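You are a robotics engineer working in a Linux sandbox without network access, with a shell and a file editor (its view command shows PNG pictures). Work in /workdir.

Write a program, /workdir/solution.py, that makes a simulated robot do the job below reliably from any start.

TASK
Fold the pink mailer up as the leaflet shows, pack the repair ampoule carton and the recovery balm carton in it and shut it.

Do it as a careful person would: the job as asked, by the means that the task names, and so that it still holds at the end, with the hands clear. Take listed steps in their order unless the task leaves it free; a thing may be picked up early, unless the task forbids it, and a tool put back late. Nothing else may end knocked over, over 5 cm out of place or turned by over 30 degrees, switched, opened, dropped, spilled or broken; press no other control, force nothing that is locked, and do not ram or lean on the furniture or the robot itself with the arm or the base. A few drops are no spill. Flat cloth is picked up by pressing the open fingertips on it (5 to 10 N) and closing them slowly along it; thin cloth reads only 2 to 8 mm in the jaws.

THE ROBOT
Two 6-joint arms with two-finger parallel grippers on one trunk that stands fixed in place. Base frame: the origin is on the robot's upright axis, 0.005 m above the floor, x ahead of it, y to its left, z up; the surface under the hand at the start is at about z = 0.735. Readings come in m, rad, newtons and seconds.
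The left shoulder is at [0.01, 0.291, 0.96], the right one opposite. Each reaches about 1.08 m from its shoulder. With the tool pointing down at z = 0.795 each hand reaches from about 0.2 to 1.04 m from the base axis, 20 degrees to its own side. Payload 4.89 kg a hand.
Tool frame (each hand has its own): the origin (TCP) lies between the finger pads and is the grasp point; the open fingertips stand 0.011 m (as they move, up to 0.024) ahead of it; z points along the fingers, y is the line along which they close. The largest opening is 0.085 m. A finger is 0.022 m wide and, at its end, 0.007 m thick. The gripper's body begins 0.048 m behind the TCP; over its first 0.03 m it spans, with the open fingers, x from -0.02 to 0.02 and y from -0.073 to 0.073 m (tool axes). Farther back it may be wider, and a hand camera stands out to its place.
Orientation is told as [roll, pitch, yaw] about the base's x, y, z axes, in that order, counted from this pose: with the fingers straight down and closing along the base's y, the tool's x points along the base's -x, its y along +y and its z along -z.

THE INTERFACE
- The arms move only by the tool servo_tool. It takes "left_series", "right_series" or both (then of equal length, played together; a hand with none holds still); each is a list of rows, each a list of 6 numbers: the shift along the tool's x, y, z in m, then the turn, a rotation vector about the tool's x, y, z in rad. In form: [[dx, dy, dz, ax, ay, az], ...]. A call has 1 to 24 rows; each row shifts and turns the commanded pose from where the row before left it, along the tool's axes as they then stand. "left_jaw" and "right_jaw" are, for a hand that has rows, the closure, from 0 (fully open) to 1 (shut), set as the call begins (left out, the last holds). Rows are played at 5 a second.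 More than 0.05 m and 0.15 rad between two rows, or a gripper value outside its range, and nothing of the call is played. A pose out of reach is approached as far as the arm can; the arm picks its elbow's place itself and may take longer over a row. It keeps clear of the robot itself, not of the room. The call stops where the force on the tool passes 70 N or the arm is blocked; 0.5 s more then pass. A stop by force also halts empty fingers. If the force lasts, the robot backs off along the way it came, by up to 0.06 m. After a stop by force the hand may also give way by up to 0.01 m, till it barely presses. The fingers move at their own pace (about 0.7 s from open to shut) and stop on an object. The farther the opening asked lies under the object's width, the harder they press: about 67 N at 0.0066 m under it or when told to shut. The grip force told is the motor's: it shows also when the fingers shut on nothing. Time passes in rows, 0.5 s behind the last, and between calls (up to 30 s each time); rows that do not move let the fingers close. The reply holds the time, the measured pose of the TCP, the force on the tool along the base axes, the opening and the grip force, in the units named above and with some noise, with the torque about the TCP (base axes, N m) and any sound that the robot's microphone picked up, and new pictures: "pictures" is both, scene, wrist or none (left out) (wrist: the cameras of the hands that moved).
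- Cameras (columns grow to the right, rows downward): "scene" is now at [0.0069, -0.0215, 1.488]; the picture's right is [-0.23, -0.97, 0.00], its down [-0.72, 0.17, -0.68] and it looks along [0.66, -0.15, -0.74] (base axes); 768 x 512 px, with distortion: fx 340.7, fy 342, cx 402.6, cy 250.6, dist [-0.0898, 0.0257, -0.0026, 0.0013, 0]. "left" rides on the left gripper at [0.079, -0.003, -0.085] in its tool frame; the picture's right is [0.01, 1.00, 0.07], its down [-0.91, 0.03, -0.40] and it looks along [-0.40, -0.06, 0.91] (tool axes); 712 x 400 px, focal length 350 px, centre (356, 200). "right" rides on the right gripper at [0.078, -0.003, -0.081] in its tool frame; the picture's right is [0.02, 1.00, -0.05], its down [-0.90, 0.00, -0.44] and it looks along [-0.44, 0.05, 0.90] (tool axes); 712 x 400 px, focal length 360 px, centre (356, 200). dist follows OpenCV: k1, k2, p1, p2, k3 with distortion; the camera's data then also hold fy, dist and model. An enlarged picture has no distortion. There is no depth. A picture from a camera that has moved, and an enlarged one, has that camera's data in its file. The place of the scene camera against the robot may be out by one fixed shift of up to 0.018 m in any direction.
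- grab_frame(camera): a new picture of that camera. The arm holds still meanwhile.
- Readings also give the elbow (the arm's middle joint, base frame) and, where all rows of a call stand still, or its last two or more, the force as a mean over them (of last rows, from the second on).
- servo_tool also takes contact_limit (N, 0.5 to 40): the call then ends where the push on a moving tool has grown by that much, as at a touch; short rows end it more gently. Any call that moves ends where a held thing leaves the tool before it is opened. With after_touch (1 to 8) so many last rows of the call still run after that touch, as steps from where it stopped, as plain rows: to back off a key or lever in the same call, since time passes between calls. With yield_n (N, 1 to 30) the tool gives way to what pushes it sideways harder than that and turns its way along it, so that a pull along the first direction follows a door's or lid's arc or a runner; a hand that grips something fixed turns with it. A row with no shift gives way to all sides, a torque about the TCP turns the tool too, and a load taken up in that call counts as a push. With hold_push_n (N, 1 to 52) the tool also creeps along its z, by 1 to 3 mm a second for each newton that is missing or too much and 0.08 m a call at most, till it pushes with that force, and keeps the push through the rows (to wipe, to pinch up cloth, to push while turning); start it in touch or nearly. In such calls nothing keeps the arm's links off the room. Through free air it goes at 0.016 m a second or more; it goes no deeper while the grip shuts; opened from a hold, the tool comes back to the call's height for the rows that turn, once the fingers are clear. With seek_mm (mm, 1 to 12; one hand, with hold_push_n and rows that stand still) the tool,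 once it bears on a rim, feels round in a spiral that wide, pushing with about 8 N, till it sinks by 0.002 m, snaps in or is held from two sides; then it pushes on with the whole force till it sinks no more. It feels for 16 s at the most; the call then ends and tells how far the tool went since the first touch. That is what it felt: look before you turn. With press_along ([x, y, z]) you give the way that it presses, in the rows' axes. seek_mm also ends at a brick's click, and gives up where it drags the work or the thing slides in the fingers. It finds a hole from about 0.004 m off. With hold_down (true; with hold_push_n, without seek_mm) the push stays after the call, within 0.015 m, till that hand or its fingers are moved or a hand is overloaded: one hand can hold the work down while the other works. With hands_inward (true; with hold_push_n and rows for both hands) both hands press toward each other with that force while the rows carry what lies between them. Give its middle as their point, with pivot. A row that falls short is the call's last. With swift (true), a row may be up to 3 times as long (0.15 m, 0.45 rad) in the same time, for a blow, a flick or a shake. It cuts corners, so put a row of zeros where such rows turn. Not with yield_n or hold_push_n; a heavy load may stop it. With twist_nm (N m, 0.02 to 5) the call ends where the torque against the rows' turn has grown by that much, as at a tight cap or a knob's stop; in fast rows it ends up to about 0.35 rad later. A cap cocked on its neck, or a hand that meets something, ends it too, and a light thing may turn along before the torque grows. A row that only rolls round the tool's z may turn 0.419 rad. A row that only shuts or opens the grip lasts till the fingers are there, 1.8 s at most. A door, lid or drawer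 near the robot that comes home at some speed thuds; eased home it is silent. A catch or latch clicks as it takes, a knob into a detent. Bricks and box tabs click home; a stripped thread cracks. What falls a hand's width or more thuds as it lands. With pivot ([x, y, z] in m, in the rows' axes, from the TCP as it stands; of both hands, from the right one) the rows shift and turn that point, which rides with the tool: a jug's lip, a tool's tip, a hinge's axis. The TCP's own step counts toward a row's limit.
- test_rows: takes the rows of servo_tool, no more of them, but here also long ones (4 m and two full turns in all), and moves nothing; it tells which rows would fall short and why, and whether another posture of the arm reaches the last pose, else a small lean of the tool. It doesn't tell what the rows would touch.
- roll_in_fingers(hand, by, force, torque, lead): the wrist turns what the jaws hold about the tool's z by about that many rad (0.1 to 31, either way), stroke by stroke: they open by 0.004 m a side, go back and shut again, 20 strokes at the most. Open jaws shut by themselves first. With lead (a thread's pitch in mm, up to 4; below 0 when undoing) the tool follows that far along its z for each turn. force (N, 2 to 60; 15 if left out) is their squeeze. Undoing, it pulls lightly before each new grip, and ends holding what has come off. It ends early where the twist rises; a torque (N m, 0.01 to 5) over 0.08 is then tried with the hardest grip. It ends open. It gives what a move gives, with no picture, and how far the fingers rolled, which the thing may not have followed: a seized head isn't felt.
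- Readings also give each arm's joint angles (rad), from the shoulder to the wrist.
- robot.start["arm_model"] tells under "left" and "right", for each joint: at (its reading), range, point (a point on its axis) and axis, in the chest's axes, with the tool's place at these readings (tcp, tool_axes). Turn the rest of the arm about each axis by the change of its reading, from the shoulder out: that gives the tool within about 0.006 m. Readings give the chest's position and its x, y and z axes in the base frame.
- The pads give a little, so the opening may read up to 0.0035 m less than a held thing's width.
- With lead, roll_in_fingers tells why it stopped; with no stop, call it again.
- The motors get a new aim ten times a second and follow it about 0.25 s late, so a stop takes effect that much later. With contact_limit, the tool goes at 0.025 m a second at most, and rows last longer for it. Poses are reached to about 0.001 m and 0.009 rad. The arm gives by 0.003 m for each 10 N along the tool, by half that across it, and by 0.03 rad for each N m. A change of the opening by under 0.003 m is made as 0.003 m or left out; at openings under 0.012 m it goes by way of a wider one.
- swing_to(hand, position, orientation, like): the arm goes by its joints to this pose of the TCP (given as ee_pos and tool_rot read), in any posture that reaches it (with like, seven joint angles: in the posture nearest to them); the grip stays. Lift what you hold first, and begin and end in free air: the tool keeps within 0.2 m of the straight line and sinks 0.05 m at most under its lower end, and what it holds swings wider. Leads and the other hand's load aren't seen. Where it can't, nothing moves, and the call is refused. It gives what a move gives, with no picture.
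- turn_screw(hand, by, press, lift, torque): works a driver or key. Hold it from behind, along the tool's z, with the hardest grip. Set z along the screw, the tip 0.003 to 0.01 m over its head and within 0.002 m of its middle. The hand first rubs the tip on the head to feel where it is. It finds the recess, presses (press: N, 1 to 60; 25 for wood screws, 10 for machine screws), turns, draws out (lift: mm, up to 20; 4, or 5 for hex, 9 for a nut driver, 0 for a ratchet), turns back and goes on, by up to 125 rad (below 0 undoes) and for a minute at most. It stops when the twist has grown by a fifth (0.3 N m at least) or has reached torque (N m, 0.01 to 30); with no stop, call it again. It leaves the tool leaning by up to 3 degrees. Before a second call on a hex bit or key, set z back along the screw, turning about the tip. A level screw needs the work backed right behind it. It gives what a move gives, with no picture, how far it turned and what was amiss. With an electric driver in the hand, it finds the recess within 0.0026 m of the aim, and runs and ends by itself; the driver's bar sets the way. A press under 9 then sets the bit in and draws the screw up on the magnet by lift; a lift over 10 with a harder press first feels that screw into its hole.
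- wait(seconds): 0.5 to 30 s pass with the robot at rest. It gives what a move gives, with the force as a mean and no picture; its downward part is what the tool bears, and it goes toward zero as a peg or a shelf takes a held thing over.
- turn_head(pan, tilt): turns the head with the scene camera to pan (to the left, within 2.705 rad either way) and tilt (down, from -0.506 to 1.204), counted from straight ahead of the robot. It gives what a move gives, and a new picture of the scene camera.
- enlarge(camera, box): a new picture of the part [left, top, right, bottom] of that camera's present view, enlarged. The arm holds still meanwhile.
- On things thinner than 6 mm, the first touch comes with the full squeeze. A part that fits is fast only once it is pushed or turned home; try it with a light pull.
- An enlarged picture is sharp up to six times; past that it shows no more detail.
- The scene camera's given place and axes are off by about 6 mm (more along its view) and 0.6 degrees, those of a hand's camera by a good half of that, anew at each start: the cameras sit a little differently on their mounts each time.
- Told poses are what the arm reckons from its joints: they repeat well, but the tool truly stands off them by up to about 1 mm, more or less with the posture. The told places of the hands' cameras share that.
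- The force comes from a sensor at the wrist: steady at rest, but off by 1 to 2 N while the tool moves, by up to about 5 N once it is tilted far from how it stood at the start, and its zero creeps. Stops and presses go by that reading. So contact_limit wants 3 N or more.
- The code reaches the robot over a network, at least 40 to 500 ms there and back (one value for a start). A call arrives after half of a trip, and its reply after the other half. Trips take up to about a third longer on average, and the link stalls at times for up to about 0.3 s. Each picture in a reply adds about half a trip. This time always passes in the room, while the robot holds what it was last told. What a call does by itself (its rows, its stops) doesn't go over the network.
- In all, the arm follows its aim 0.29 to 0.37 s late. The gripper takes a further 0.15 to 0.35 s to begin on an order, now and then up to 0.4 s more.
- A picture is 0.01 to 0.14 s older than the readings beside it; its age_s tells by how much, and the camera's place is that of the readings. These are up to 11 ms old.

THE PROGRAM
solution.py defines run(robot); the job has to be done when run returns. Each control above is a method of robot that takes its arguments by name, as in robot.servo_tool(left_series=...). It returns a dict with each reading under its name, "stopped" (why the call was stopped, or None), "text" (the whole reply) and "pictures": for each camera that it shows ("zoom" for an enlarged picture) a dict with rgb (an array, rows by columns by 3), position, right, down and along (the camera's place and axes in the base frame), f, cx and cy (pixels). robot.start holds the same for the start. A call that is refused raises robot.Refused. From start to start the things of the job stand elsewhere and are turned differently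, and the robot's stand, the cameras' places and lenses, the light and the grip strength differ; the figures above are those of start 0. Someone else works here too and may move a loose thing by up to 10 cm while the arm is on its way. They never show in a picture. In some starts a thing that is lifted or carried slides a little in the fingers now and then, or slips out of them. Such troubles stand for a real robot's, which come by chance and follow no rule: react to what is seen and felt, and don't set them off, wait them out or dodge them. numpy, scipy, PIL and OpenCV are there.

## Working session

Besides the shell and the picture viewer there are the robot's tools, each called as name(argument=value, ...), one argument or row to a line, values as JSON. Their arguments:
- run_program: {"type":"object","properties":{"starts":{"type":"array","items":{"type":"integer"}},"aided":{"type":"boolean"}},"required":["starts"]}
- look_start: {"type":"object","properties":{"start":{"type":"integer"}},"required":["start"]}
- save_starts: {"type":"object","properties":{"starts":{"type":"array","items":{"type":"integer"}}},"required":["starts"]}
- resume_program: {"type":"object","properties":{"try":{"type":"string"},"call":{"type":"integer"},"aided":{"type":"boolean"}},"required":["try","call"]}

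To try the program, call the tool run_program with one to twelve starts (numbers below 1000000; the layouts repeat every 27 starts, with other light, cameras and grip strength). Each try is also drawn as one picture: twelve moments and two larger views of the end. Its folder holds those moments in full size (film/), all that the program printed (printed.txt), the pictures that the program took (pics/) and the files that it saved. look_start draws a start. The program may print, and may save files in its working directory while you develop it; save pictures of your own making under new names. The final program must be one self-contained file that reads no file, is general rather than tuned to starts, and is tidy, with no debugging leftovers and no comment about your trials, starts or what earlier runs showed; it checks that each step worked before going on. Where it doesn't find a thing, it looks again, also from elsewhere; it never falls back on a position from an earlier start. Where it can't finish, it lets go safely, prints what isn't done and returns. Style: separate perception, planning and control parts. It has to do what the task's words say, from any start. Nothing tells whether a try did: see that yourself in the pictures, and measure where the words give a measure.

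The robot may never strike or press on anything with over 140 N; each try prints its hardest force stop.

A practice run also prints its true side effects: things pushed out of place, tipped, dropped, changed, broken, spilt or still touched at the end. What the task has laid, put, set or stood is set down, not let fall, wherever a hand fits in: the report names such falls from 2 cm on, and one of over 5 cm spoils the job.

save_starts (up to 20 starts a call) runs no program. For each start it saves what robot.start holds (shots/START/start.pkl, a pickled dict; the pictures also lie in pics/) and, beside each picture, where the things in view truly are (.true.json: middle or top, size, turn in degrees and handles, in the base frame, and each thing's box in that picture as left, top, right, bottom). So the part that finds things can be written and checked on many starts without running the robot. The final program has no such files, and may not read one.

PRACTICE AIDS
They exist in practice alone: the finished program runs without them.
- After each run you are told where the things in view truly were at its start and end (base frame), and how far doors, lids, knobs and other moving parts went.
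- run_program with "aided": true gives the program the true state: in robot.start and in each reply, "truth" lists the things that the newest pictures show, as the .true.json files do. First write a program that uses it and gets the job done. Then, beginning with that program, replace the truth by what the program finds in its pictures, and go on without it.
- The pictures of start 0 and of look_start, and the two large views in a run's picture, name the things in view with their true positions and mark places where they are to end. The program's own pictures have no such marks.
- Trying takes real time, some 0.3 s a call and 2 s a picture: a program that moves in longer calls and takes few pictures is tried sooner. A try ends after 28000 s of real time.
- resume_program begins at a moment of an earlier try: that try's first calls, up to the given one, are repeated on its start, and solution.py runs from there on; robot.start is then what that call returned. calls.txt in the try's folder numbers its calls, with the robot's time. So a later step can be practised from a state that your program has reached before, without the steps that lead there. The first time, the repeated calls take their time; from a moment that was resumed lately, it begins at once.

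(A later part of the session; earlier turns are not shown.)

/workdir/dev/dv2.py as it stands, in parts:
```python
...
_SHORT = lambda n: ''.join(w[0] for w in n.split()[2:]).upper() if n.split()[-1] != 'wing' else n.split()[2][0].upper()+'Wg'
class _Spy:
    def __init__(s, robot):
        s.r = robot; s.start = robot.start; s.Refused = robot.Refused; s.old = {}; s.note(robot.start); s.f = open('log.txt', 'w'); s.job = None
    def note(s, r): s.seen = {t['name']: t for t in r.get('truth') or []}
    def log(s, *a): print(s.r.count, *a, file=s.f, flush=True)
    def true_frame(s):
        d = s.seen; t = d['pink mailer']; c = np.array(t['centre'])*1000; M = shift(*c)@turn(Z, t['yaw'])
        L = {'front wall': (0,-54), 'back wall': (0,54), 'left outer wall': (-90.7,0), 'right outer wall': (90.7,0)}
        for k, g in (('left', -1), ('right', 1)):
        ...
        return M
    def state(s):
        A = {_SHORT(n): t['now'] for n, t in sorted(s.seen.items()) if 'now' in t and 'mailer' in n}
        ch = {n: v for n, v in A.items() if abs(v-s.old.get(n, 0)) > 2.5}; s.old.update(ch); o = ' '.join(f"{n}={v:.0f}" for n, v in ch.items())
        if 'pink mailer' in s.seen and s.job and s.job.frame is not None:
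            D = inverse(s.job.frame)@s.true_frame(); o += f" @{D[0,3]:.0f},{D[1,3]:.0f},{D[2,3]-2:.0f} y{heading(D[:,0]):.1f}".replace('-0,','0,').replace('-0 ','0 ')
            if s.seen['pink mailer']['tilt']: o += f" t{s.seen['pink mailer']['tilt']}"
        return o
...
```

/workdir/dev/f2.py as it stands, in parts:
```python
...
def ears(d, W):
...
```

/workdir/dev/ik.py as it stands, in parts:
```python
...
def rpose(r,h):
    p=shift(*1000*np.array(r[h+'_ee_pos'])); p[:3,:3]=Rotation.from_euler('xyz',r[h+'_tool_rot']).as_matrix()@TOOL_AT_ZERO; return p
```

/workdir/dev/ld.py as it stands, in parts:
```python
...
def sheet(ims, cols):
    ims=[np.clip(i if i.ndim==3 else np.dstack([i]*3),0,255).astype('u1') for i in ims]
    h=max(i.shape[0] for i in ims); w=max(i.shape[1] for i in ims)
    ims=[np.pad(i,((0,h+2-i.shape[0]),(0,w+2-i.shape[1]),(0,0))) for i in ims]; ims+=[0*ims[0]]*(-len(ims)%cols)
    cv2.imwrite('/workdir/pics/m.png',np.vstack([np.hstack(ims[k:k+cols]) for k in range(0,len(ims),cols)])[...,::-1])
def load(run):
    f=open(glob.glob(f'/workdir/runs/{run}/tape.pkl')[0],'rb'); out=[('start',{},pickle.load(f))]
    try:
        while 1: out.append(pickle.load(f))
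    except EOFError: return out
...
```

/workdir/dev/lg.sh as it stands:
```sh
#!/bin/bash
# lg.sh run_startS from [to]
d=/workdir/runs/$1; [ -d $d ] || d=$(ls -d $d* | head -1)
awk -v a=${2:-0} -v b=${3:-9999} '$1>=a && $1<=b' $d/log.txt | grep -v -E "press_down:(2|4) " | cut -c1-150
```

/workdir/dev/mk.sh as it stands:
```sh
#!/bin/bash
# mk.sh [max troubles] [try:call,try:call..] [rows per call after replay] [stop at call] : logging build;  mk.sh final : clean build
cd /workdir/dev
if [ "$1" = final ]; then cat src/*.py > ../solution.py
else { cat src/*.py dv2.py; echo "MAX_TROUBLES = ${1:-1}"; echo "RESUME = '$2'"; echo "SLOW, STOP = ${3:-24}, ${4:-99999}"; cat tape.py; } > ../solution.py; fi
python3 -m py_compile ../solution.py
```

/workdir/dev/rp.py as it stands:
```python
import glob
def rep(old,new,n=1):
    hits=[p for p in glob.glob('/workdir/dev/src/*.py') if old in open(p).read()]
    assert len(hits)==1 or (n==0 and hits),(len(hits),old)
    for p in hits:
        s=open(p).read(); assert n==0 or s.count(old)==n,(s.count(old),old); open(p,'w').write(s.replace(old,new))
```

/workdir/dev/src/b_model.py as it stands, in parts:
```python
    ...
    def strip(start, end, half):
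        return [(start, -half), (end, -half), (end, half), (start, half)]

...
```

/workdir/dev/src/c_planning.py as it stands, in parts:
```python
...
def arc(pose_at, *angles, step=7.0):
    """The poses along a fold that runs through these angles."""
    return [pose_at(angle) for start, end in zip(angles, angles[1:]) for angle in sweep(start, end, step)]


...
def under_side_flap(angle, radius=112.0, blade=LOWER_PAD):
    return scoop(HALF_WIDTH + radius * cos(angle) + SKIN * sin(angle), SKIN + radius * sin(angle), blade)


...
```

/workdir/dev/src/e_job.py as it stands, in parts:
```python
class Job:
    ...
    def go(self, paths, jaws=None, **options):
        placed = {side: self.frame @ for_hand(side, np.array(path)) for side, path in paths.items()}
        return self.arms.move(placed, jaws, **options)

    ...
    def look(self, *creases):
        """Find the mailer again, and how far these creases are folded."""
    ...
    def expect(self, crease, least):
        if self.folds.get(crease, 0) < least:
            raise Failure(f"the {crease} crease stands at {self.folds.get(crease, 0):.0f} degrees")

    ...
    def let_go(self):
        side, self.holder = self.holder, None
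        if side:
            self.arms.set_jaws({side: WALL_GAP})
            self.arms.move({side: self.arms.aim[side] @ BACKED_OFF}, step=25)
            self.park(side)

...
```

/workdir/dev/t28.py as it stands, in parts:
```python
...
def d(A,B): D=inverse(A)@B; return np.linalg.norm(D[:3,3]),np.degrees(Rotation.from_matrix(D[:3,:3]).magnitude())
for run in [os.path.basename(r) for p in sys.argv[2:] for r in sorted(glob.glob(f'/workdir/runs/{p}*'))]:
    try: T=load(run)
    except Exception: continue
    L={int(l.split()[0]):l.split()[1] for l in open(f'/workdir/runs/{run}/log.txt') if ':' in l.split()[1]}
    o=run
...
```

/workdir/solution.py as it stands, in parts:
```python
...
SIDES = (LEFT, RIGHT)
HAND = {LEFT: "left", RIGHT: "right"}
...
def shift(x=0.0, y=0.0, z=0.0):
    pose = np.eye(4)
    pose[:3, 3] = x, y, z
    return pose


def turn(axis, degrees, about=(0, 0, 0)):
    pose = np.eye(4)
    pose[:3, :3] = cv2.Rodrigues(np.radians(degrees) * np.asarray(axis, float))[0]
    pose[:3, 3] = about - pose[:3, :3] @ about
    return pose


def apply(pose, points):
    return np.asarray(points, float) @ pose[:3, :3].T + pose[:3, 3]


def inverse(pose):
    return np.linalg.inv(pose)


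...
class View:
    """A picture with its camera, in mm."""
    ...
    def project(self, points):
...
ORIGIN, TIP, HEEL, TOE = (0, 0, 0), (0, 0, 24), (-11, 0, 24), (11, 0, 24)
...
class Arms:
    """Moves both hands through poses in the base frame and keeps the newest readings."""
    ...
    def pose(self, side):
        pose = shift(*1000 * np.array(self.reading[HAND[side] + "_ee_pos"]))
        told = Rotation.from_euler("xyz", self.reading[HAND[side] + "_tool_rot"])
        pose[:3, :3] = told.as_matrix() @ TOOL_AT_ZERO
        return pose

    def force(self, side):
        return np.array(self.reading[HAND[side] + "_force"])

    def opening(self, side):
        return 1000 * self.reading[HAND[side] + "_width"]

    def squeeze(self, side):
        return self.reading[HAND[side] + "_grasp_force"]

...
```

```bash
cd /workdir/dev; ./mk.sh final; cmp ../solution.py old/final_085.py && echo same; ./lg.sh 086_start90 97 150 | cut -c1-125; sed -n 111,174p ../runs/085_start90/calls.txt | awk '{printf "%s:%.1f ", $1, $2-p; p=$2}'; echo; sed -n 108,150p ../runs/086_start90/calls.txt | awk '{printf "%s:%.1f ", $1, $2-p; p=$2}'
```

```text
same
97 hold:8 l1,0,1 w30 LOW=30 @-1,-2,1 y-0.4 t1 
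98 hold:9 l1,0,1 w30  @-1,-2,1 y-0.3 t1 
99 pinch:1 l1,-3,1 w3  @-1,-1,1 y-0.6 t1 
100 let_go:3 r-1,1,1 w30  @-1,0,2 y-0.3 t2 
101 let_go:4 r0,1,1 w30  @-1,0,2 y-0.1 t2 
102 park:6 r0,1,0 w30  @-1,0,2 y-0.1 t2 
103 e_outer_wall:13 r0,1,1 w85  @-1,0,2 y-0.0 t1 
104 e_outer_wall:14 l2,-1,2 w3 r0,1,1 w85  @-3,1,14 y-0.2 t8 
105 e_outer_wall:15 r0,1,1 w85  @-3,0,14 y-0.4 t8 
106 e_outer_wall:16 l0,2,1 w3 FW=64 RIW=3 ROW=6 RWT=3 @-3,0,1 y0.3 t1 
107 e_outer_wall:17 r1,1,2 w85 RBE=93 RFE=93 RIW=7 ROW=92 RWT=8 @-3,0,1 y0.2 t1 
108 e_outer_wall:18 r-1,1,1 w85 RBE=80 RFE=78 RIW=1 ROW=43 RWT=1 @-2,0,1 y0.0 t1 
109 e_outer_wall:19 l3,-2,4 w3 FW=88 RFE=75 ROW=19 @-2,1,2 y0.0 t1 
110 park:6 r-1,1,0 w85  @-2,1,1 y0.0 t1 
111 LOOK back:56 router:19  @-1,-2,1 y-0.1 t1
112 k_inner_wall:9 r0,0,1 w26  @-1,-2,1 y-0.1 t1 
113 k_inner_wall:10 r1,0,9 w27 BW=85 RBE=89 @-2,-2,1 y-0.3 t1 
114 let_go:3 l1,0,1 w30 r0,0,9 w27  @-2,-2,1 y-0.5 
115 let_go:4 l1,0,0 w30 r0,0,9 w27  @-2,-1,0 y-0.5 
116 park:6 l1,1,0 w30 r0,0,8 w27 L=-2 ROW=22 @-2,-2,0 y-0.4 
117 l_inner_wall:9 l1,1,1 w0 r1,0,10 w27 LBE=84 LFE=86 LOW=60 RFE=78 ROW=26 @-2,-1,1 y-1.0 t1 
118 l_inner_wall:10 l1,0,2 w56 r1,0,10 w27 LOW=71 @-2,-1,2 y-1.0 t1 
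119 l_inner_wall:12 l0,1,1 w56 r-1,0,10 w27 LBE=90 LFE=90 LIW=12 LOW=90 LWT=87 @-2,-1,0 y-1.0 
120 l_inner_wall:12 l0,1,4 w56 r-1,0,9 w27 LIW=17 LWT=95 @-2,-1,0 y-1.0 
121 seat_tabs:3 l0,0,3 w43 r-1,-1,10 w28 LIW=30 @-2,-1,0 y-0.5 
122 seat_tabs:3 l-1,1,1 w31 LIW=50 ROW=30 @-2,-1,0 y-1.0 !STOP row 4 (left hand): the held thing left the tool; the comman
123 seat_tabs:3 l-3,-1,6 w31 r-2,0,13 w28  @-2,-1,0 y-1.0 
124 seat_tabs:3 l-3,0,7 w31 r-1,0,12 w28 LIW=56 LWT=98 ROW=26 @-2,-1,0 y-0.5 
125 seat_tabs:3 l-1,1,3 w26 r0,0,12 w28 LIW=62 @-2,-1,0 y-0.5 
126 seat_tabs:3 l3,-1,2 w24 r-1,-1,12 w28 LIW=68 LWT=94 @-2,-1,0 y-0.5 
127 seat_tabs:3 l5,1,1 w21 r-1,0,11 w28 LIW=79 LWT=87 @-2,-1,1 y-1.0 t1 
128 seat_tabs:3 l6,0,4 w21 r0,0,12 w28  @-3,-1,4 y-1.0 t3 
129 seat_tabs:3 l8,-1,3 w20 r-1,0,11 w28 LIW=82 @-3,-1,4 y-1.0 t2 
130 seat_tabs:8 l-8,-1,5 w16 r1,0,7 w26 LIW=100 LWT=72 ROW=30 @-2,-1,2 y-1.0 t1 
131 seat_tabs:8 l-7,1,-1 w9 r1,1,7 w26 LIW=105 LWT=76 RBE=92 @0,-1,1 y0.0 
132 seat_tabs:12 l-8,-7,11 w9 r0,1,7 w26  @0,-1,0 y0.0 
133 seat_tabs:12 l-9,-3,18 w9 r0,0,6 w26  @1,-1,0 y0.0 
134 seat_tabs:12 l-8,-15,32 w9 r0,1,6 w26  @1,-1,0 y0.0 
135 seat_tabs:13 l3,-3,5 w9 r0,0,8 w26  @1,-1,0 y0.0 
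136 seat_tabs:14 l0,0,0 w26 r0,0,7 w26 LIW=102 @0,-1,0 y0.0 
137 seat_tabs:15 l0,0,0 w26 r0,1,7 w26  @0,-1,0 y0.0 
138 seat_tabs:16 l0,1,0 w0 r0,0,8 w26 LWT=78 @0,-1,0 y0.0 
139 seat_tabs:17 l0,0,0 w0 r0,0,8 w26  @0,-1,0 y0.0 
140 seat_tabs:18 l1,-1,4 w0 LIW=86 LWT=94 @0,-1,0 y0.0 !STOP row 13 (left hand): the force on the tool changed by as muc | he
141 seat_tabs:19 l0,1,0 w0  @0,-1,0 y0.0 
142 k_inner_wall:19 r0,1,0 w27 RBE=80 @1,-1,0 y0.0 
143 park:6 l1,0,0 w0 r0,1,0 w27  @1,-1,0 y0.0 
144 LOOK back:89 lid:-6 lfrontear:89 lbackear:89 louter:89 router:31 ltop:89 linner:89  @-1,0,0 y-0.1
145 hold:8 l1,0,1 w30  @-1,0,0 y-0.3 
146 hold:9 l1,1,0 w30  @-1,0,0 y-0.3 
147 pinch:1 l3,2,2 w3 ROW=26 @-1,3,0 y-0.2 
148 l_inner_wall:9 r-1,1,1 w0 RBE=85 RFE=87 ROW=60 @-2,2,1 y0.3 t1 
149 l_inner_wall:10 r0,1,1 w56 ROW=71 @-2,2,1 y0.3 t1 
150 l_inner_wall:12 r1,0,2 w56 RBE=90 RFE=90 RIW=11 ROW=90 RWT=89 @-2,1,1 y0.5 
111:281.3 112:4.2 113:5.2 114:1.3 115:1.6 116:3.4 117:5.6 118:1.6 119:5.6 120:1.4 121:1.4 122:2.3 123:1.7 124:1.9 125:1.9 126:2.0 127:1.2 128:1.2 129:3.9 130:3.2 131:3.8 132:3.2 133:2.8 134:2.4 135:2.0 136:2.0 137:2.0 138:1.0 139:2.3 140:1.2 141:1.6 142:0.9 143:3.5 144:1.0 145:2.8 146:5.6 147:1.2 148:1.4 149:1.6 150:1.6 151:1.8 152:2.0 153:2.0 154:1.9 155:1.2 156:3.8 157:3.9 158:1.5 159:1.0 160:2.4 161:1.2 162:1.8 163:1.0 164:3.4 165:1.2 166:2.8 167:5.7 168:1.2 169:2.4 170:1.6 171:1.2 172:1.8 173:3.6 174:0.2 
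108:274.3 109:1.6 110:1.8 111:0.2 112:4.3 113:5.0 114:1.4 115:1.4 116:3.5 117:5.6 118:1.6 119:5.6 120:1.4 121:1.5 122:2.1 123:1.4 124:1.6 125:1.8 126:1.8 127:2.1 128:1.1 129:1.3 130:3.8 131:3.2 132:1.6 133:1.6 134:1.6 135:1.4 136:2.0 137:1.3 138:1.5 139:1.0 140:3.5 141:1.0 142:2.2 143:3.5 144:0.2 145:4.1 146:3.4 147:1.8 148:5.6 149:1.8 150:5.6 
```

```bash
cd /workdir/dev; cat > v82.py <<'E'
from ld import *
ims=[cv2.imread(f'/workdir/runs/085_start90/film/{n}.png')[...,::-1] for n in ('08_291s','09_385s')]
print(ims[0].shape)
sheet(ims,2)
E
python3 v82.py
```

```text
(400, 640, 3)
```

View /workdir/pics/m.png

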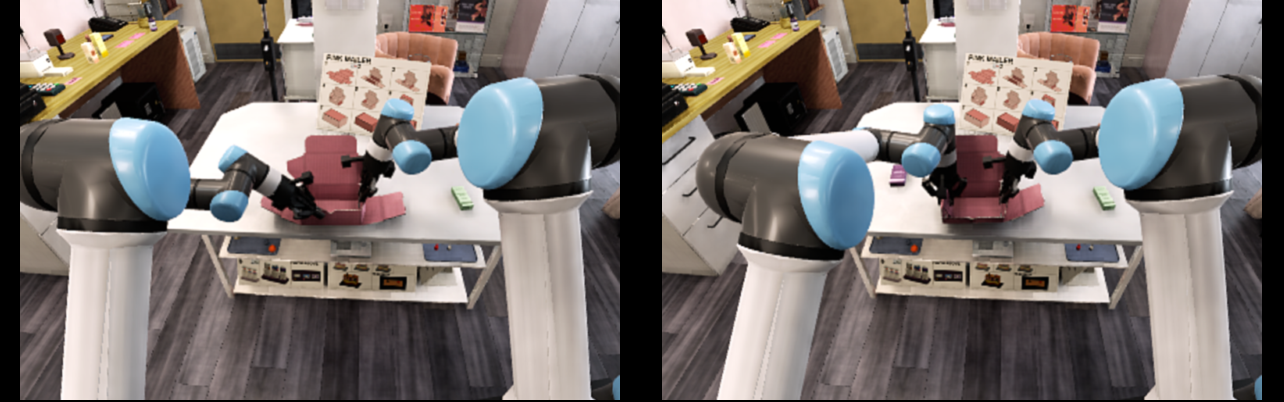

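```bash
cd /workdir/dev; cmp ../solution.py old/final_085.py && echo "solution.py is the clean build"; ls ../runs | tail -4
```

```text
solution.py is the clean build
085_start90
085_start92
086_start81
086_start90
```

run_program(
  starts=[117],
)

```text
start 117: the program ran to its end; ended at 688 s after 307 calls; force stops 0; side effects: none; picture: runs/087_start117/film.png
truly, at the start (base frame, m): pink mailer middle [0.78, -0.109, 0.746], turned -114.0 degrees; repair ampoule carton middle [0.922, 0.193, 0.755], turned -93.0 degrees; pink mailer inside top [0.784, -0.111, 0.748], turned -114.0 degrees; recovery balm carton middle [0.737, -0.469, 0.755], turned -88.0 degrees; pink mailer right inner wall middle [0.703, -0.284, 0.746], turned to 0.0 degrees (shut 90.0, open 0.0); pink mailer right wall top middle [0.717, -0.253, 0.746], turned to 0.0 degrees (shut 90.0, open 0.0); pink mailer right outer wall middle [0.731, -0.221, 0.746], turned to -0.0 degrees (shut 90.0, open 0.0); pink mailer right front ear middle [0.658, -0.177, 0.746], turned to -0.0 degrees (shut 90.0, open 0.0); pink mailer right back ear middle [0.812, -0.245, 0.746], turned to 0.0 degrees (shut 90.0, open 0.0); blue plug middle [0.831, -0.626, 0.751], turned 78.0 degrees; pink mailer right lid wing middle [0.894, -0.271, 0.746], turned to 0.0 degrees (shut 90.0, open 0.0); yellow plug middle [0.858, -0.614, 0.751], turned 78.0 degrees; blue plug middle [0.827, -0.652, 0.751], turned 76.0 degrees; red plug middle [0.885, -0.602, 0.751], turned -90.0 degrees; pink mailer left front ear middle [0.748, 0.027, 0.746], turned to -0.0 degrees (shut 90.0, open 0.0); green plug middle [0.913, -0.591, 0.751], turned -94.0 degrees
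truly, at the end (base frame, m): pink mailer middle [0.72, -0.044, 0.746], turned -94.0 degrees; repair ampoule carton middle [0.726, -0.011, 0.758], turned -93.0 degrees; pink mailer inside top [0.724, -0.044, 0.748], turned -94.0 degrees; pink mailer left wall top middle [0.726, 0.043, 0.809], turned to 87.2 degrees (shut 90.0, open 0.0); pink mailer right wall top middle [0.713, -0.132, 0.809], turned to 93.2 degrees (shut 90.0, open 0.0); pink mailer left front ear middle [0.696, 0.046, 0.777], turned to 89.5 degrees (shut 90.0, open 0.0); pink mailer right front ear middle [0.682, -0.129, 0.777], turned to 89.5 degrees (shut 90.0, open 0.0); pink mailer left outer wall middle [0.727, 0.047, 0.778], turned to 89.6 degrees (shut 90.0, open 0.0); pink mailer right outer wall middle [0.713, -0.135, 0.778], turned to 89.6 degrees (shut 90.0, open 0.0); pink mailer left inner wall middle [0.726, 0.04, 0.778], turned to 92.2 degrees (shut 90.0, open 0.0); pink mailer right inner wall middle [0.713, -0.128, 0.778], turned to 86.2 degrees (shut 90.0, open 0.0); pink mailer left lid wing middle [0.727, 0.033, 0.784], turned to 96.4 degrees (shut 90.0, open 0.0); pink mailer right lid wing middle [0.715, -0.122, 0.784], turned to 94.2 degrees (shut 90.0, open 0.0); pink mailer right back ear middle [0.742, -0.134, 0.776], turned to 89.5 degrees (shut 90.0, open 0.0); pink mailer lid middle [0.72, -0.044, 0.807], turned to 91.4 degrees (shut 90.0, open 0.0); pink mailer front wall middle [0.665, -0.04, 0.777], turned to 89.2 degrees (shut 90.0, open 0.0)
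truly, parts that move: pink mailer right inner wall turns from 90 (shut) to 0 (open) degrees: 0 at the start, 0 to 104.4 on the way, 86.2 at the end; pink mailer right wall top turns from 90 (shut) to 0 (open) degrees: 0 at the start, 0 to 99.6 on the way, 93.2 at the end; pink mailer right outer wall turns from 90 (shut) to 0 (open) degrees: -0 at the start, -0 to 92.3 on the way, 89.6 at the end; pink mailer right front ear turns from 90 (shut) to 0 (open) degrees: -0 at the start, -0 to 146.9 on the way, 89.5 at the end; pink mailer right back ear turns from 90 (shut) to 0 (open) degrees: 0 at the start, 0 to 135.7 on the way, 89.5 at the end; pink mailer right lid wing turns from 90 (shut) to 0 (open) degrees: 0 at the start, -1.9 to 168.2 on the way, 94.2 at the end; pink mailer left front ear turns from 90 (shut) to 0 (open) degrees: -0 at the start, -0 to 144.6 on the way, 89.5 at the end; pink mailer left outer wall turns from 90 (shut) to 0 (open) degrees: -0 at the start, -0 to 93.1 on the way, 89.6 at the end
The mailer is folded, packed and shut.
```

```bash
cd /workdir/dev; cat > x3.py <<'E'

def run(robot):
    np.set_printoptions(suppress=True, linewidth=200, precision=1)
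    r = robot.start; seen = {}
    arms = Arms(robot)
    for c in ('left', 'right', 'scene'):
        g = robot.grab_frame(camera=c); seen.update({t['name']: t for t in g.get('truth') or []})
    m = seen['pink mailer']; F = shift(*1000*np.array(m['centre'])-(0,0,2))@turn(Z, m['yaw'])
    v = View(g['pictures']['scene'], 'scene'); p = v.project(apply(F, (-70, 0, 30)))
    robot.enlarge(camera='scene', box=[int(p[0]-54), int(p[1]-36), int(p[0]+54), int(p[1]+36)])
    print('tilt', m['tilt'], 'z', m['centre'][2], ' '.join(''.join(w[0] for w in n.split()[2:]).upper()+'=%.1f' % t['now'] for n, t in sorted(seen.items()) if 'now' in t and 'mailer' in n))
    for s in SIDES:
        print(HAND[s], apply(inverse(F)@arms.pose(s), TIP), 'F', F[:3,:3].T@arms.force(s), 'w %.1f' % arms.opening(s), arms.squeeze(s))
E
cat src/*.py x3.py > ../solution.py
```

```text
(no output)
```

resume_program(
  try="085_start90",
  call=143,
  aided=true,
)

```text
start 90: the program ran to its end; ended at 362 s after 4 calls; force stops 0; side effects: care box right back ear is still touched; care box left inner is still touched; picture: runs/088_start90/film.png
truly, at the start (base frame, m): pink mailer middle [0.78, -0.109, 0.746], turned -114.0 degrees; repair ampoule carton middle [0.922, 0.192, 0.755], turned -93.0 degrees; pink mailer inside top [0.784, -0.111, 0.748], turned -114.0 degrees; recovery balm carton middle [0.737, -0.469, 0.755], turned -89.0 degrees; pink mailer right inner wall middle [0.703, -0.285, 0.746], turned to 0.0 degrees (shut 90.0, open 0.0); pink mailer right wall top middle [0.717, -0.253, 0.746], turned to 0.0 degrees (shut 90.0, open 0.0); pink mailer right outer wall middle [0.731, -0.221, 0.746], turned to -0.0 degrees (shut 90.0, open 0.0);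 pink mailer right front ear middle [0.658, -0.177, 0.746], turned to -0.0 degrees (shut 90.0, open 0.0); pink mailer right back ear middle [0.812, -0.245, 0.746], turned to 0.0 degrees (shut 90.0, open 0.0); pink mailer right lid wing middle [0.894, -0.272, 0.746], turned to 0.0 degrees (shut 90.0, open 0.0); pink mailer front wall middle [0.702, -0.075, 0.746], turned to 0.0 degrees (shut 90.0, open 0.0); pink mailer back wall middle [0.858, -0.144, 0.746], turned to -0.0 degrees (shut 90.0, open 0.0); blue plug middle [0.831, -0.626, 0.751], turned 78.0 degrees; yellow plug middle [0.858, -0.614, 0.751], turned 78.0 degrees; red plug middle [0.885, -0.603, 0.751], turned -90.0 degrees; pink mailer lid middle [0.935, -0.178, 0.746], turned to -0.0 degrees (shut 90.0, open 0.0)
truly, at the end (base frame, m): pink mailer middle [0.735, -0.048, 0.746], turned -96.0 degrees; repair ampoule carton middle [0.922, 0.192, 0.755], turned -93.0 degrees; pink mailer inside top [0.739, -0.048, 0.748], turned -96.0 degrees; recovery balm carton middle [0.737, -0.469, 0.755], turned -89.0 degrees; pink mailer left inner wall middle [0.745, 0.046, 0.812], turned to 85.1 degrees (shut 90.0, open 0.0); pink mailer right back ear middle [0.759, -0.137, 0.779], turned to 93.4 degrees (shut 90.0, open 0.0); pink mailer right outer wall middle [0.722, -0.166, 0.76], turned to 26.7 degrees (shut 90.0, open 0.0); pink mailer right front ear middle [0.674, -0.135, 0.784], turned to 75.7 degrees (shut 90.0, open 0.0); pink mailer left wall top middle [0.749, 0.076, 0.803], turned to 27.1 degrees (shut 90.0, open 0.0); pink mailer right wall top middle [0.718, -0.197, 0.776], turned to 1.1 degrees (shut 90.0, open 0.0); pink mailer left front ear middle [0.694, 0.045, 0.784], turned to 89.6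 degrees (shut 90.0, open 0.0); pink mailer left outer wall middle [0.747, 0.059, 0.773], turned to 57.5 degrees (shut 90.0, open 0.0); pink mailer right lid wing middle [0.792, -0.157, 0.861], turned to -1.4 degrees (shut 90.0, open 0.0); pink mailer left lid wing middle [0.814, 0.047, 0.861], turned to 0.0 degrees (shut 90.0, open 0.0); pink mailer right inner wall middle [0.715, -0.227, 0.793], turned to 1.2 degrees (shut 90.0, open 0.0); pink mailer lid middle [0.803, -0.055, 0.861], turned to -1.4 degrees (shut 90.0, open 0.0)
truly, parts that move: pink mailer right inner wall turns from 90 (shut) to 0 (open) degrees: 0 at the start, 0 to 7.1 on the way, 1.2 at the end; pink mailer right wall top turns from 90 (shut) to 0 (open) degrees: 0 at the start, 0 to 8.1 on the way, 1.1 at the end; pink mailer right outer wall turns from 90 (shut) to 0 (open) degrees: -0 at the start, -0 to 90.3 on the way, 26.7 at the end; pink mailer right front ear turns from 90 (shut) to 0 (open) degrees: -0 at the start, -0 to 139.3 on the way, 75.7 at the end; pink mailer right back ear turns from 90 (shut) to 0 (open) degrees: 0 at the start, 0 to 139.9 on the way, 93.4 at the end; pink mailer right lid wing turns from 90 (shut) to 0 (open) degrees: 0 at the start, -5.7 to 0 on the way, -1.4 at the end; pink mailer front wall turns from 90 (shut) to 0 (open) degrees: 0 at the start, -3.5 to 89.6 on the way, 56.5 at the end; pink mailer back wall turns from 90 (shut) to 0 (open) degrees: -0 at the start, -0.6 to 103.4 on the way, 83.3 at the end
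tilt 0 z 0.746 BW=83.3 LBE=82.9 LFE=89.6 LIW=85.1 LLW=0.0 LOW=57.5 LWT=27.1 L=-1.4 RBE=93.4 RFE=75.7 RIW=1.2 RLW=-1.4 ROW=26.7 RWT=1.1
left [-71.5  -5.2  73.1] F [ 1.5 -0.2  4.9] w 0.0 51.7
right [90.5  1.4 50.6] F [ 0.  -1.1  2.8] w 25.7 0.2
```

resume_program(
  try="085_start90",
  call=131,
  aided=true,
)

```text
start 90: the program ran to its end; ended at 337 s after 4 calls; force stops 0; side effects: care box right back ear is still touched; care box left side is still touched; care box left inner is still touched; care box right dust is still touched; picture: runs/089_start90/film.png
truly, at the start (base frame, m): pink mailer middle [0.78, -0.109, 0.746], turned -114.0 degrees; repair ampoule carton middle [0.922, 0.192, 0.755], turned -93.0 degrees; pink mailer inside top [0.784, -0.111, 0.748], turned -114.0 degrees; recovery balm carton middle [0.737, -0.469, 0.755], turned -89.0 degrees; pink mailer right inner wall middle [0.703, -0.285, 0.746], turned to 0.0 degrees (shut 90.0, open 0.0); pink mailer right wall top middle [0.717, -0.253, 0.746], turned to 0.0 degrees (shut 90.0, open 0.0); pink mailer right outer wall middle [0.731, -0.221, 0.746], turned to -0.0 degrees (shut 90.0, open 0.0); pink mailer right front ear middle [0.658, -0.177, 0.746], turned to -0.0 degrees (shut 90.0, open 0.0); pink mailer right back ear middle [0.812, -0.245, 0.746], turned to 0.0 degrees (shut 90.0, open 0.0); pink mailer right lid wing middle [0.894, -0.272, 0.746], turned to 0.0 degrees (shut 90.0, open 0.0); pink mailer front wall middle [0.702, -0.075, 0.746], turned to 0.0 degrees (shut 90.0, open 0.0); pink mailer back wall middle [0.858, -0.144, 0.746], turned to -0.0 degrees (shut 90.0, open 0.0); blue plug middle [0.831, -0.626, 0.751], turned 78.0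 degrees; yellow plug middle [0.858, -0.614, 0.751], turned 78.0 degrees; red plug middle [0.885, -0.603, 0.751], turned -90.0 degrees; pink mailer lid middle [0.935, -0.178, 0.746], turned to -0.0 degrees (shut 90.0, open 0.0)
truly, at the end (base frame, m): pink mailer middle [0.734, -0.048, 0.746], turned -99.0 degrees; repair ampoule carton middle [0.922, 0.192, 0.755], turned -93.0 degrees; pink mailer inside top [0.738, -0.049, 0.748], turned -99.0 degrees; recovery balm carton middle [0.737, -0.469, 0.755], turned -89.0 degrees; pink mailer left wall top middle [0.747, 0.038, 0.811], turned to 49.4 degrees (shut 90.0, open 0.0); pink mailer left inner wall middle [0.746, 0.03, 0.783], turned to 119.0 degrees (shut 90.0, open 0.0); pink mailer left outer wall middle [0.748, 0.041, 0.778], turned to 90.3 degrees (shut 90.0, open 0.0); pink mailer left front ear middle [0.701, 0.045, 0.784], turned to 90.2 degrees (shut 90.0, open 0.0); pink mailer right back ear middle [0.754, -0.139, 0.779], turned to 91.9 degrees (shut 90.0, open 0.0); pink mailer right outer wall middle [0.715, -0.166, 0.76], turned to 25.5 degrees (shut 90.0, open 0.0); pink mailer right front ear middle [0.673, -0.133, 0.783], turned to 75.7 degrees (shut 90.0, open 0.0); pink mailer right wall top middle [0.711, -0.197, 0.775], turned to 1.2 degrees (shut 90.0, open 0.0); pink mailer right lid wing middle [0.788, -0.161, 0.86], turned to -2.4 degrees (shut 90.0, open 0.0); pink mailer right inner wall middle [0.706, -0.227, 0.791], turned to 1.2 degrees (shut 90.0, open 0.0); pink mailer front wall middle [0.666, -0.038, 0.774], turned to 62.9 degrees (shut 90.0, open 0.0); pink mailer back wall middle [0.791, -0.057, 0.778], turned to 83.1 degrees (shut 90.0, open 0.0)
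truly, parts that move: pink mailer right inner wall turns from 90 (shut) to 0 (open) degrees: 0 at the start, 0 to 7.1 on the way, 1.2 at the end; pink mailer right wall top turns from 90 (shut) to 0 (open) degrees: 0 at the start, 0 to 8.1 on the way, 1.2 at the end; pink mailer right outer wall turns from 90 (shut) to 0 (open) degrees: -0 at the start, -0 to 90.3 on the way, 25.5 at the end; pink mailer right front ear turns from 90 (shut) to 0 (open) degrees: -0 at the start, -0 to 139.3 on the way, 75.7 at the end; pink mailer right back ear turns from 90 (shut) to 0 (open) degrees: 0 at the start, 0 to 139.9 on the way, 91.9 at the end; pink mailer right lid wing turns from 90 (shut) to 0 (open) degrees: 0 at the start, -5.7 to 0 on the way, -2.4 at the end; pink mailer front wall turns from 90 (shut) to 0 (open) degrees: 0 at the start, -3.5 to 89.6 on the way, 62.9 at the end; pink mailer back wall turns from 90 (shut) to 0 (open) degrees: -0 at the start, -0.6 to 103.4 on the way, 83.1 at the end
tilt 0 z 0.746 BW=83.1 FW=62.8 LBE=89.8 LFE=90.2 LIW=119.0 LLW=0.0 LOW=90.3 LWT=49.3 RBE=91.9 RFE=75.7 RIW=1.2 RLW=-2.4 ROW=25.5 RWT=1.2
left [-84.2  -8.8  38.7] F [-19.8  -9.9  35.2] w 15.5 64.3
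right [89.8  6.7 50.9] F [ 0.1 -0.8  4.5] w 25.7 0.2
```

```bash
cd /workdir/dev; ./mk.sh final; ls ../runs | tail -2
```

```text
088_start90
089_start90
```

```bash
cd /workdir/dev; cat > t40.py <<'E'
from ld import *
import sys,os,types
src=open('dv2.py').read(); exec(src[src.index('class _Spy'):src.index('    def state')])
from ik import rpose
for run in [r for p in sys.argv[1:] for r in sorted(glob.glob(f'/workdir/runs/{p}*'))]:
    if not os.path.exists(run+'/tape.pkl'): continue
    L={int(l.split()[0]):l.split()[1] for l in open(run+'/log.txt') if ':' in l.split()[1]}
    I=[i for i in L if L[i].startswith('k_inner_wall')]
    if len(I)<2: continue
    T=load(os.path.basename(run)); i0=I[0]; i1=next(i for i in L if i>i0 and L[i].startswith('l_inner'))-1
    A={}; o=run[14:17]+' '+run[-3:].strip('rt')
    m=[l for l in open(run+'/log.txt') if 'LOOK' in l and 'rfrontear' in l][0]; o+=' seen '+'/'.join(re.findall(r'r(?:front|back)ear:(\d+)',m))
    for i in range(i0-6,i1+1):
        r=T[i][2]; seen={t['name']:t for t in r.get('truth') or []}; A.update({n[12:]:t['now'] for n,t in seen.items() if 'now' in t})
        if i in (i0,i1):
            o+=f" | FE {A['right front ear']:.0f} BE {A['right back ear']:.0f} OW {A['right outer wall']:.0f} FW {A.get('front wall',0):.0f} BW {A.get('back wall',0):.0f}"
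        if i==i1:
            F=_Spy.true_frame(types.SimpleNamespace(seen=seen))@shift(z=-2); P=inverse(F)@rpose(r,'right')
            for e,n in ((-1,'front'),(1,'back')):
                p=apply(P,(0,e*19.5,24)); a=A[f'right {n} ear']; o+=f' {n[0]} {87.5+(54-e*p[1])/np.tan(np.radians(a))-p[0]:.1f}'
    print(o)
E
python3 t40.py 067 068 073 077 078 080 086
```

```text
067 29 seen 96/78 | FE 84 BE 78 OW 40 FW 89 BW 53 | FE 85 BE 91 OW 40 FW 90 BW 87 f 6.1 b 2.4
067 33 seen 75/78 | FE 84 BE 78 OW 41 FW 89 BW 52 | FE 85 BE 88 OW 39 FW 90 BW 87 f 4.1 b 1.1
067 34 seen 96/78 | FE 82 BE 79 OW 38 FW 88 BW 50 | FE 84 BE 90 OW 38 FW 89 BW 86 f 6.0 b 2.2
067 35 seen 93/79 | FE 84 BE 79 OW 40 FW 89 BW 50 | FE 85 BE 90 OW 40 FW 88 BW 86 f 6.5 b 2.7
067 36 seen 96/78 | FE 85 BE 78 OW 41 FW 90 BW 53 | FE 86 BE 88 OW 41 FW 90 BW 87 f 4.7 b 3.7
067 37 seen 90/80 | FE 84 BE 79 OW 40 FW 89 BW 50 | FE 85 BE 90 OW 40 FW 88 BW 87 f 5.2 b 1.3
067 38 seen 96/78 | FE 85 BE 78 OW 41 FW 90 BW 54 | FE 85 BE 90 OW 40 FW 90 BW 86 f 5.5 b 2.3
067 57 seen 84/77 | FE 85 BE 77 OW 42 FW 89 BW 52 | FE 85 BE 90 OW 40 FW 90 BW 86 f 6.4 b 3.6
068 35 seen 93/79 | FE 85 BE 79 OW 41 FW 90 BW 52 | FE 85 BE 90 OW 41 FW 90 BW 87 f 5.4 b 1.9
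068 38 seen 93/78 | FE 85 BE 78 OW 41 FW 89 BW 54 | FE 85 BE 90 OW 40 FW 90 BW 86 f 5.9 b 2.2
068 55 seen 81/78 | FE 84 BE 78 OW 41 FW 89 BW 53 | FE 84 BE 88 OW 39 FW 89 BW 87 f 6.3 b 3.7
068 57 seen 84/76 | FE 84 BE 76 OW 41 FW 89 BW 52 | FE 84 BE 89 OW 41 FW 89 BW 86 f 7.0 b 3.3
068 61 seen 93/78 | FE 85 BE 77 OW 40 FW 90 BW 54 | FE 85 BE 90 OW 40 FW 90 BW 87 f 4.2 b 0.9
068 64 seen 90/78 | FE 85 BE 78 OW 40 FW 90 BW 54 | FE 84 BE 89 OW 39 FW 90 BW 86 f 5.6 b 3.0
073 15 seen 81/78 | FE 85 BE 78 OW 42 FW 89 BW 52 | FE 85 BE 90 OW 41 FW 90 BW 86 f 5.9 b 2.5
073 39 seen 81/79 | FE 85 BE 79 OW 40 FW 90 BW 54 | FE 85 BE 89 OW 40 FW 90 BW 88 f 4.0 b 1.7
073 40 seen 81/79 | FE 84 BE 78 OW 40 FW 89 BW 53 | FE 84 BE 90 OW 39 FW 88 BW 85 f 5.9 b 1.6
073 41 seen 78/79 | FE 84 BE 79 OW 41 FW 89 BW 51 | FE 84 BE 89 OW 38 FW 90 BW 86 f 6.3 b 3.4
073 43 seen 81/79 | FE 85 BE 78 OW 41 FW 89 BW 52 | FE 85 BE 90 OW 39 FW 90 BW 88 f 5.7 b 2.3
073 56 seen 81/79 | FE 85 BE 78 OW 41 FW 89 BW 51 | FE 85 BE 90 OW 41 FW 90 BW 87 f 4.7 b 1.4
073 58 seen 81/78 | FE 79 BE 77 OW 26 FW 88 BW 51 | FE 80 BE 88 OW 28 FW 88 BW 87 f 6.8 b 1.5
073 59 seen 81/79 | FE 85 BE 79 OW 40 FW 90 BW 53 | FE 85 BE 89 OW 39 FW 90 BW 88 f 4.1 b 1.4
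077 17 seen 81/79 | FE 78 BE 78 OW 27 FW 88 BW 51 | FE 80 BE 88 OW 28 FW 88 BW 84 f 8.0 b 2.4
078 20 seen 81/69 | FE 84 BE 78 OW 41 FW 89 BW 49 | FE 85 BE 95 OW 39 FW 90 BW 88 f 5.4 b -1.0
078 55 seen 81/79 | FE 84 BE 78 OW 40 FW 89 BW 53 | FE 85 BE 89 OW 40 FW 89 BW 88 f 5.7 b 2.9
078 57 seen 84/77 | FE 84 BE 77 OW 41 FW 89 BW 52 | FE 84 BE 89 OW 40 FW 89 BW 85 f 6.0 b 2.7
078 59 seen 81/78 | FE 85 BE 78 OW 41 FW 90 BW 51 | FE 85 BE 89 OW 37 FW 90 BW 87 f 4.6 b 1.8
080 55 seen 81/79 | FE 84 BE 78 OW 40 FW 89 BW 53 | FE 85 BE 89 OW 40 FW 89 BW 88 f 5.7 b 2.9
086 81 seen 81/79 | FE 85 BE 79 OW 42 FW 90 BW 54 | FE 85 BE 88 OW 38 FW 90 BW 88 f 6.8 b 4.4
086 90 seen 81/80 | FE 76 BE 80 OW 20 FW 88 BW 52 | FE 77 BE 89 OW 22 FW 88 BW 85 f 9.9 b 1.5
```

```bash
cd /workdir/dev; python3 - <<'E'
from rp import rep
rep('''        self.go({side: arc(under_side_flap, 5, 100)})
        self.go({side: [*arc(under_side_flap, 100, 30, step=10), shift(110) @ under_side_flap(30)]})
        self.go({holder: arc(leaning, 25, 0)})
''','''        self.go({side: arc(under_side_flap, 5, 100, 80)})
        # The front ear comes down while the wall is still steep, as it may stick on a sloping one and splay out.
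        self.go({holder: arc(leaning, 25, 0)})
        self.go({side: [*arc(under_side_flap, 80, 30, step=10), shift(110) @ under_side_flap(30)]})
''')
rep('''shift(z=-3) @ ears(90)]}, step=3)
            self.let_go()
''','''shift(z=-3) @ ears(90)]}, step=3)
            self.let_go()
            self.folds["back"] = 87
            self.look("front", "back")
            for wall in ("front", "back"):
                self.expect(wall, 74)
''')
E
./mk.sh 2 "" 24 150
```

```text
(no output)
```

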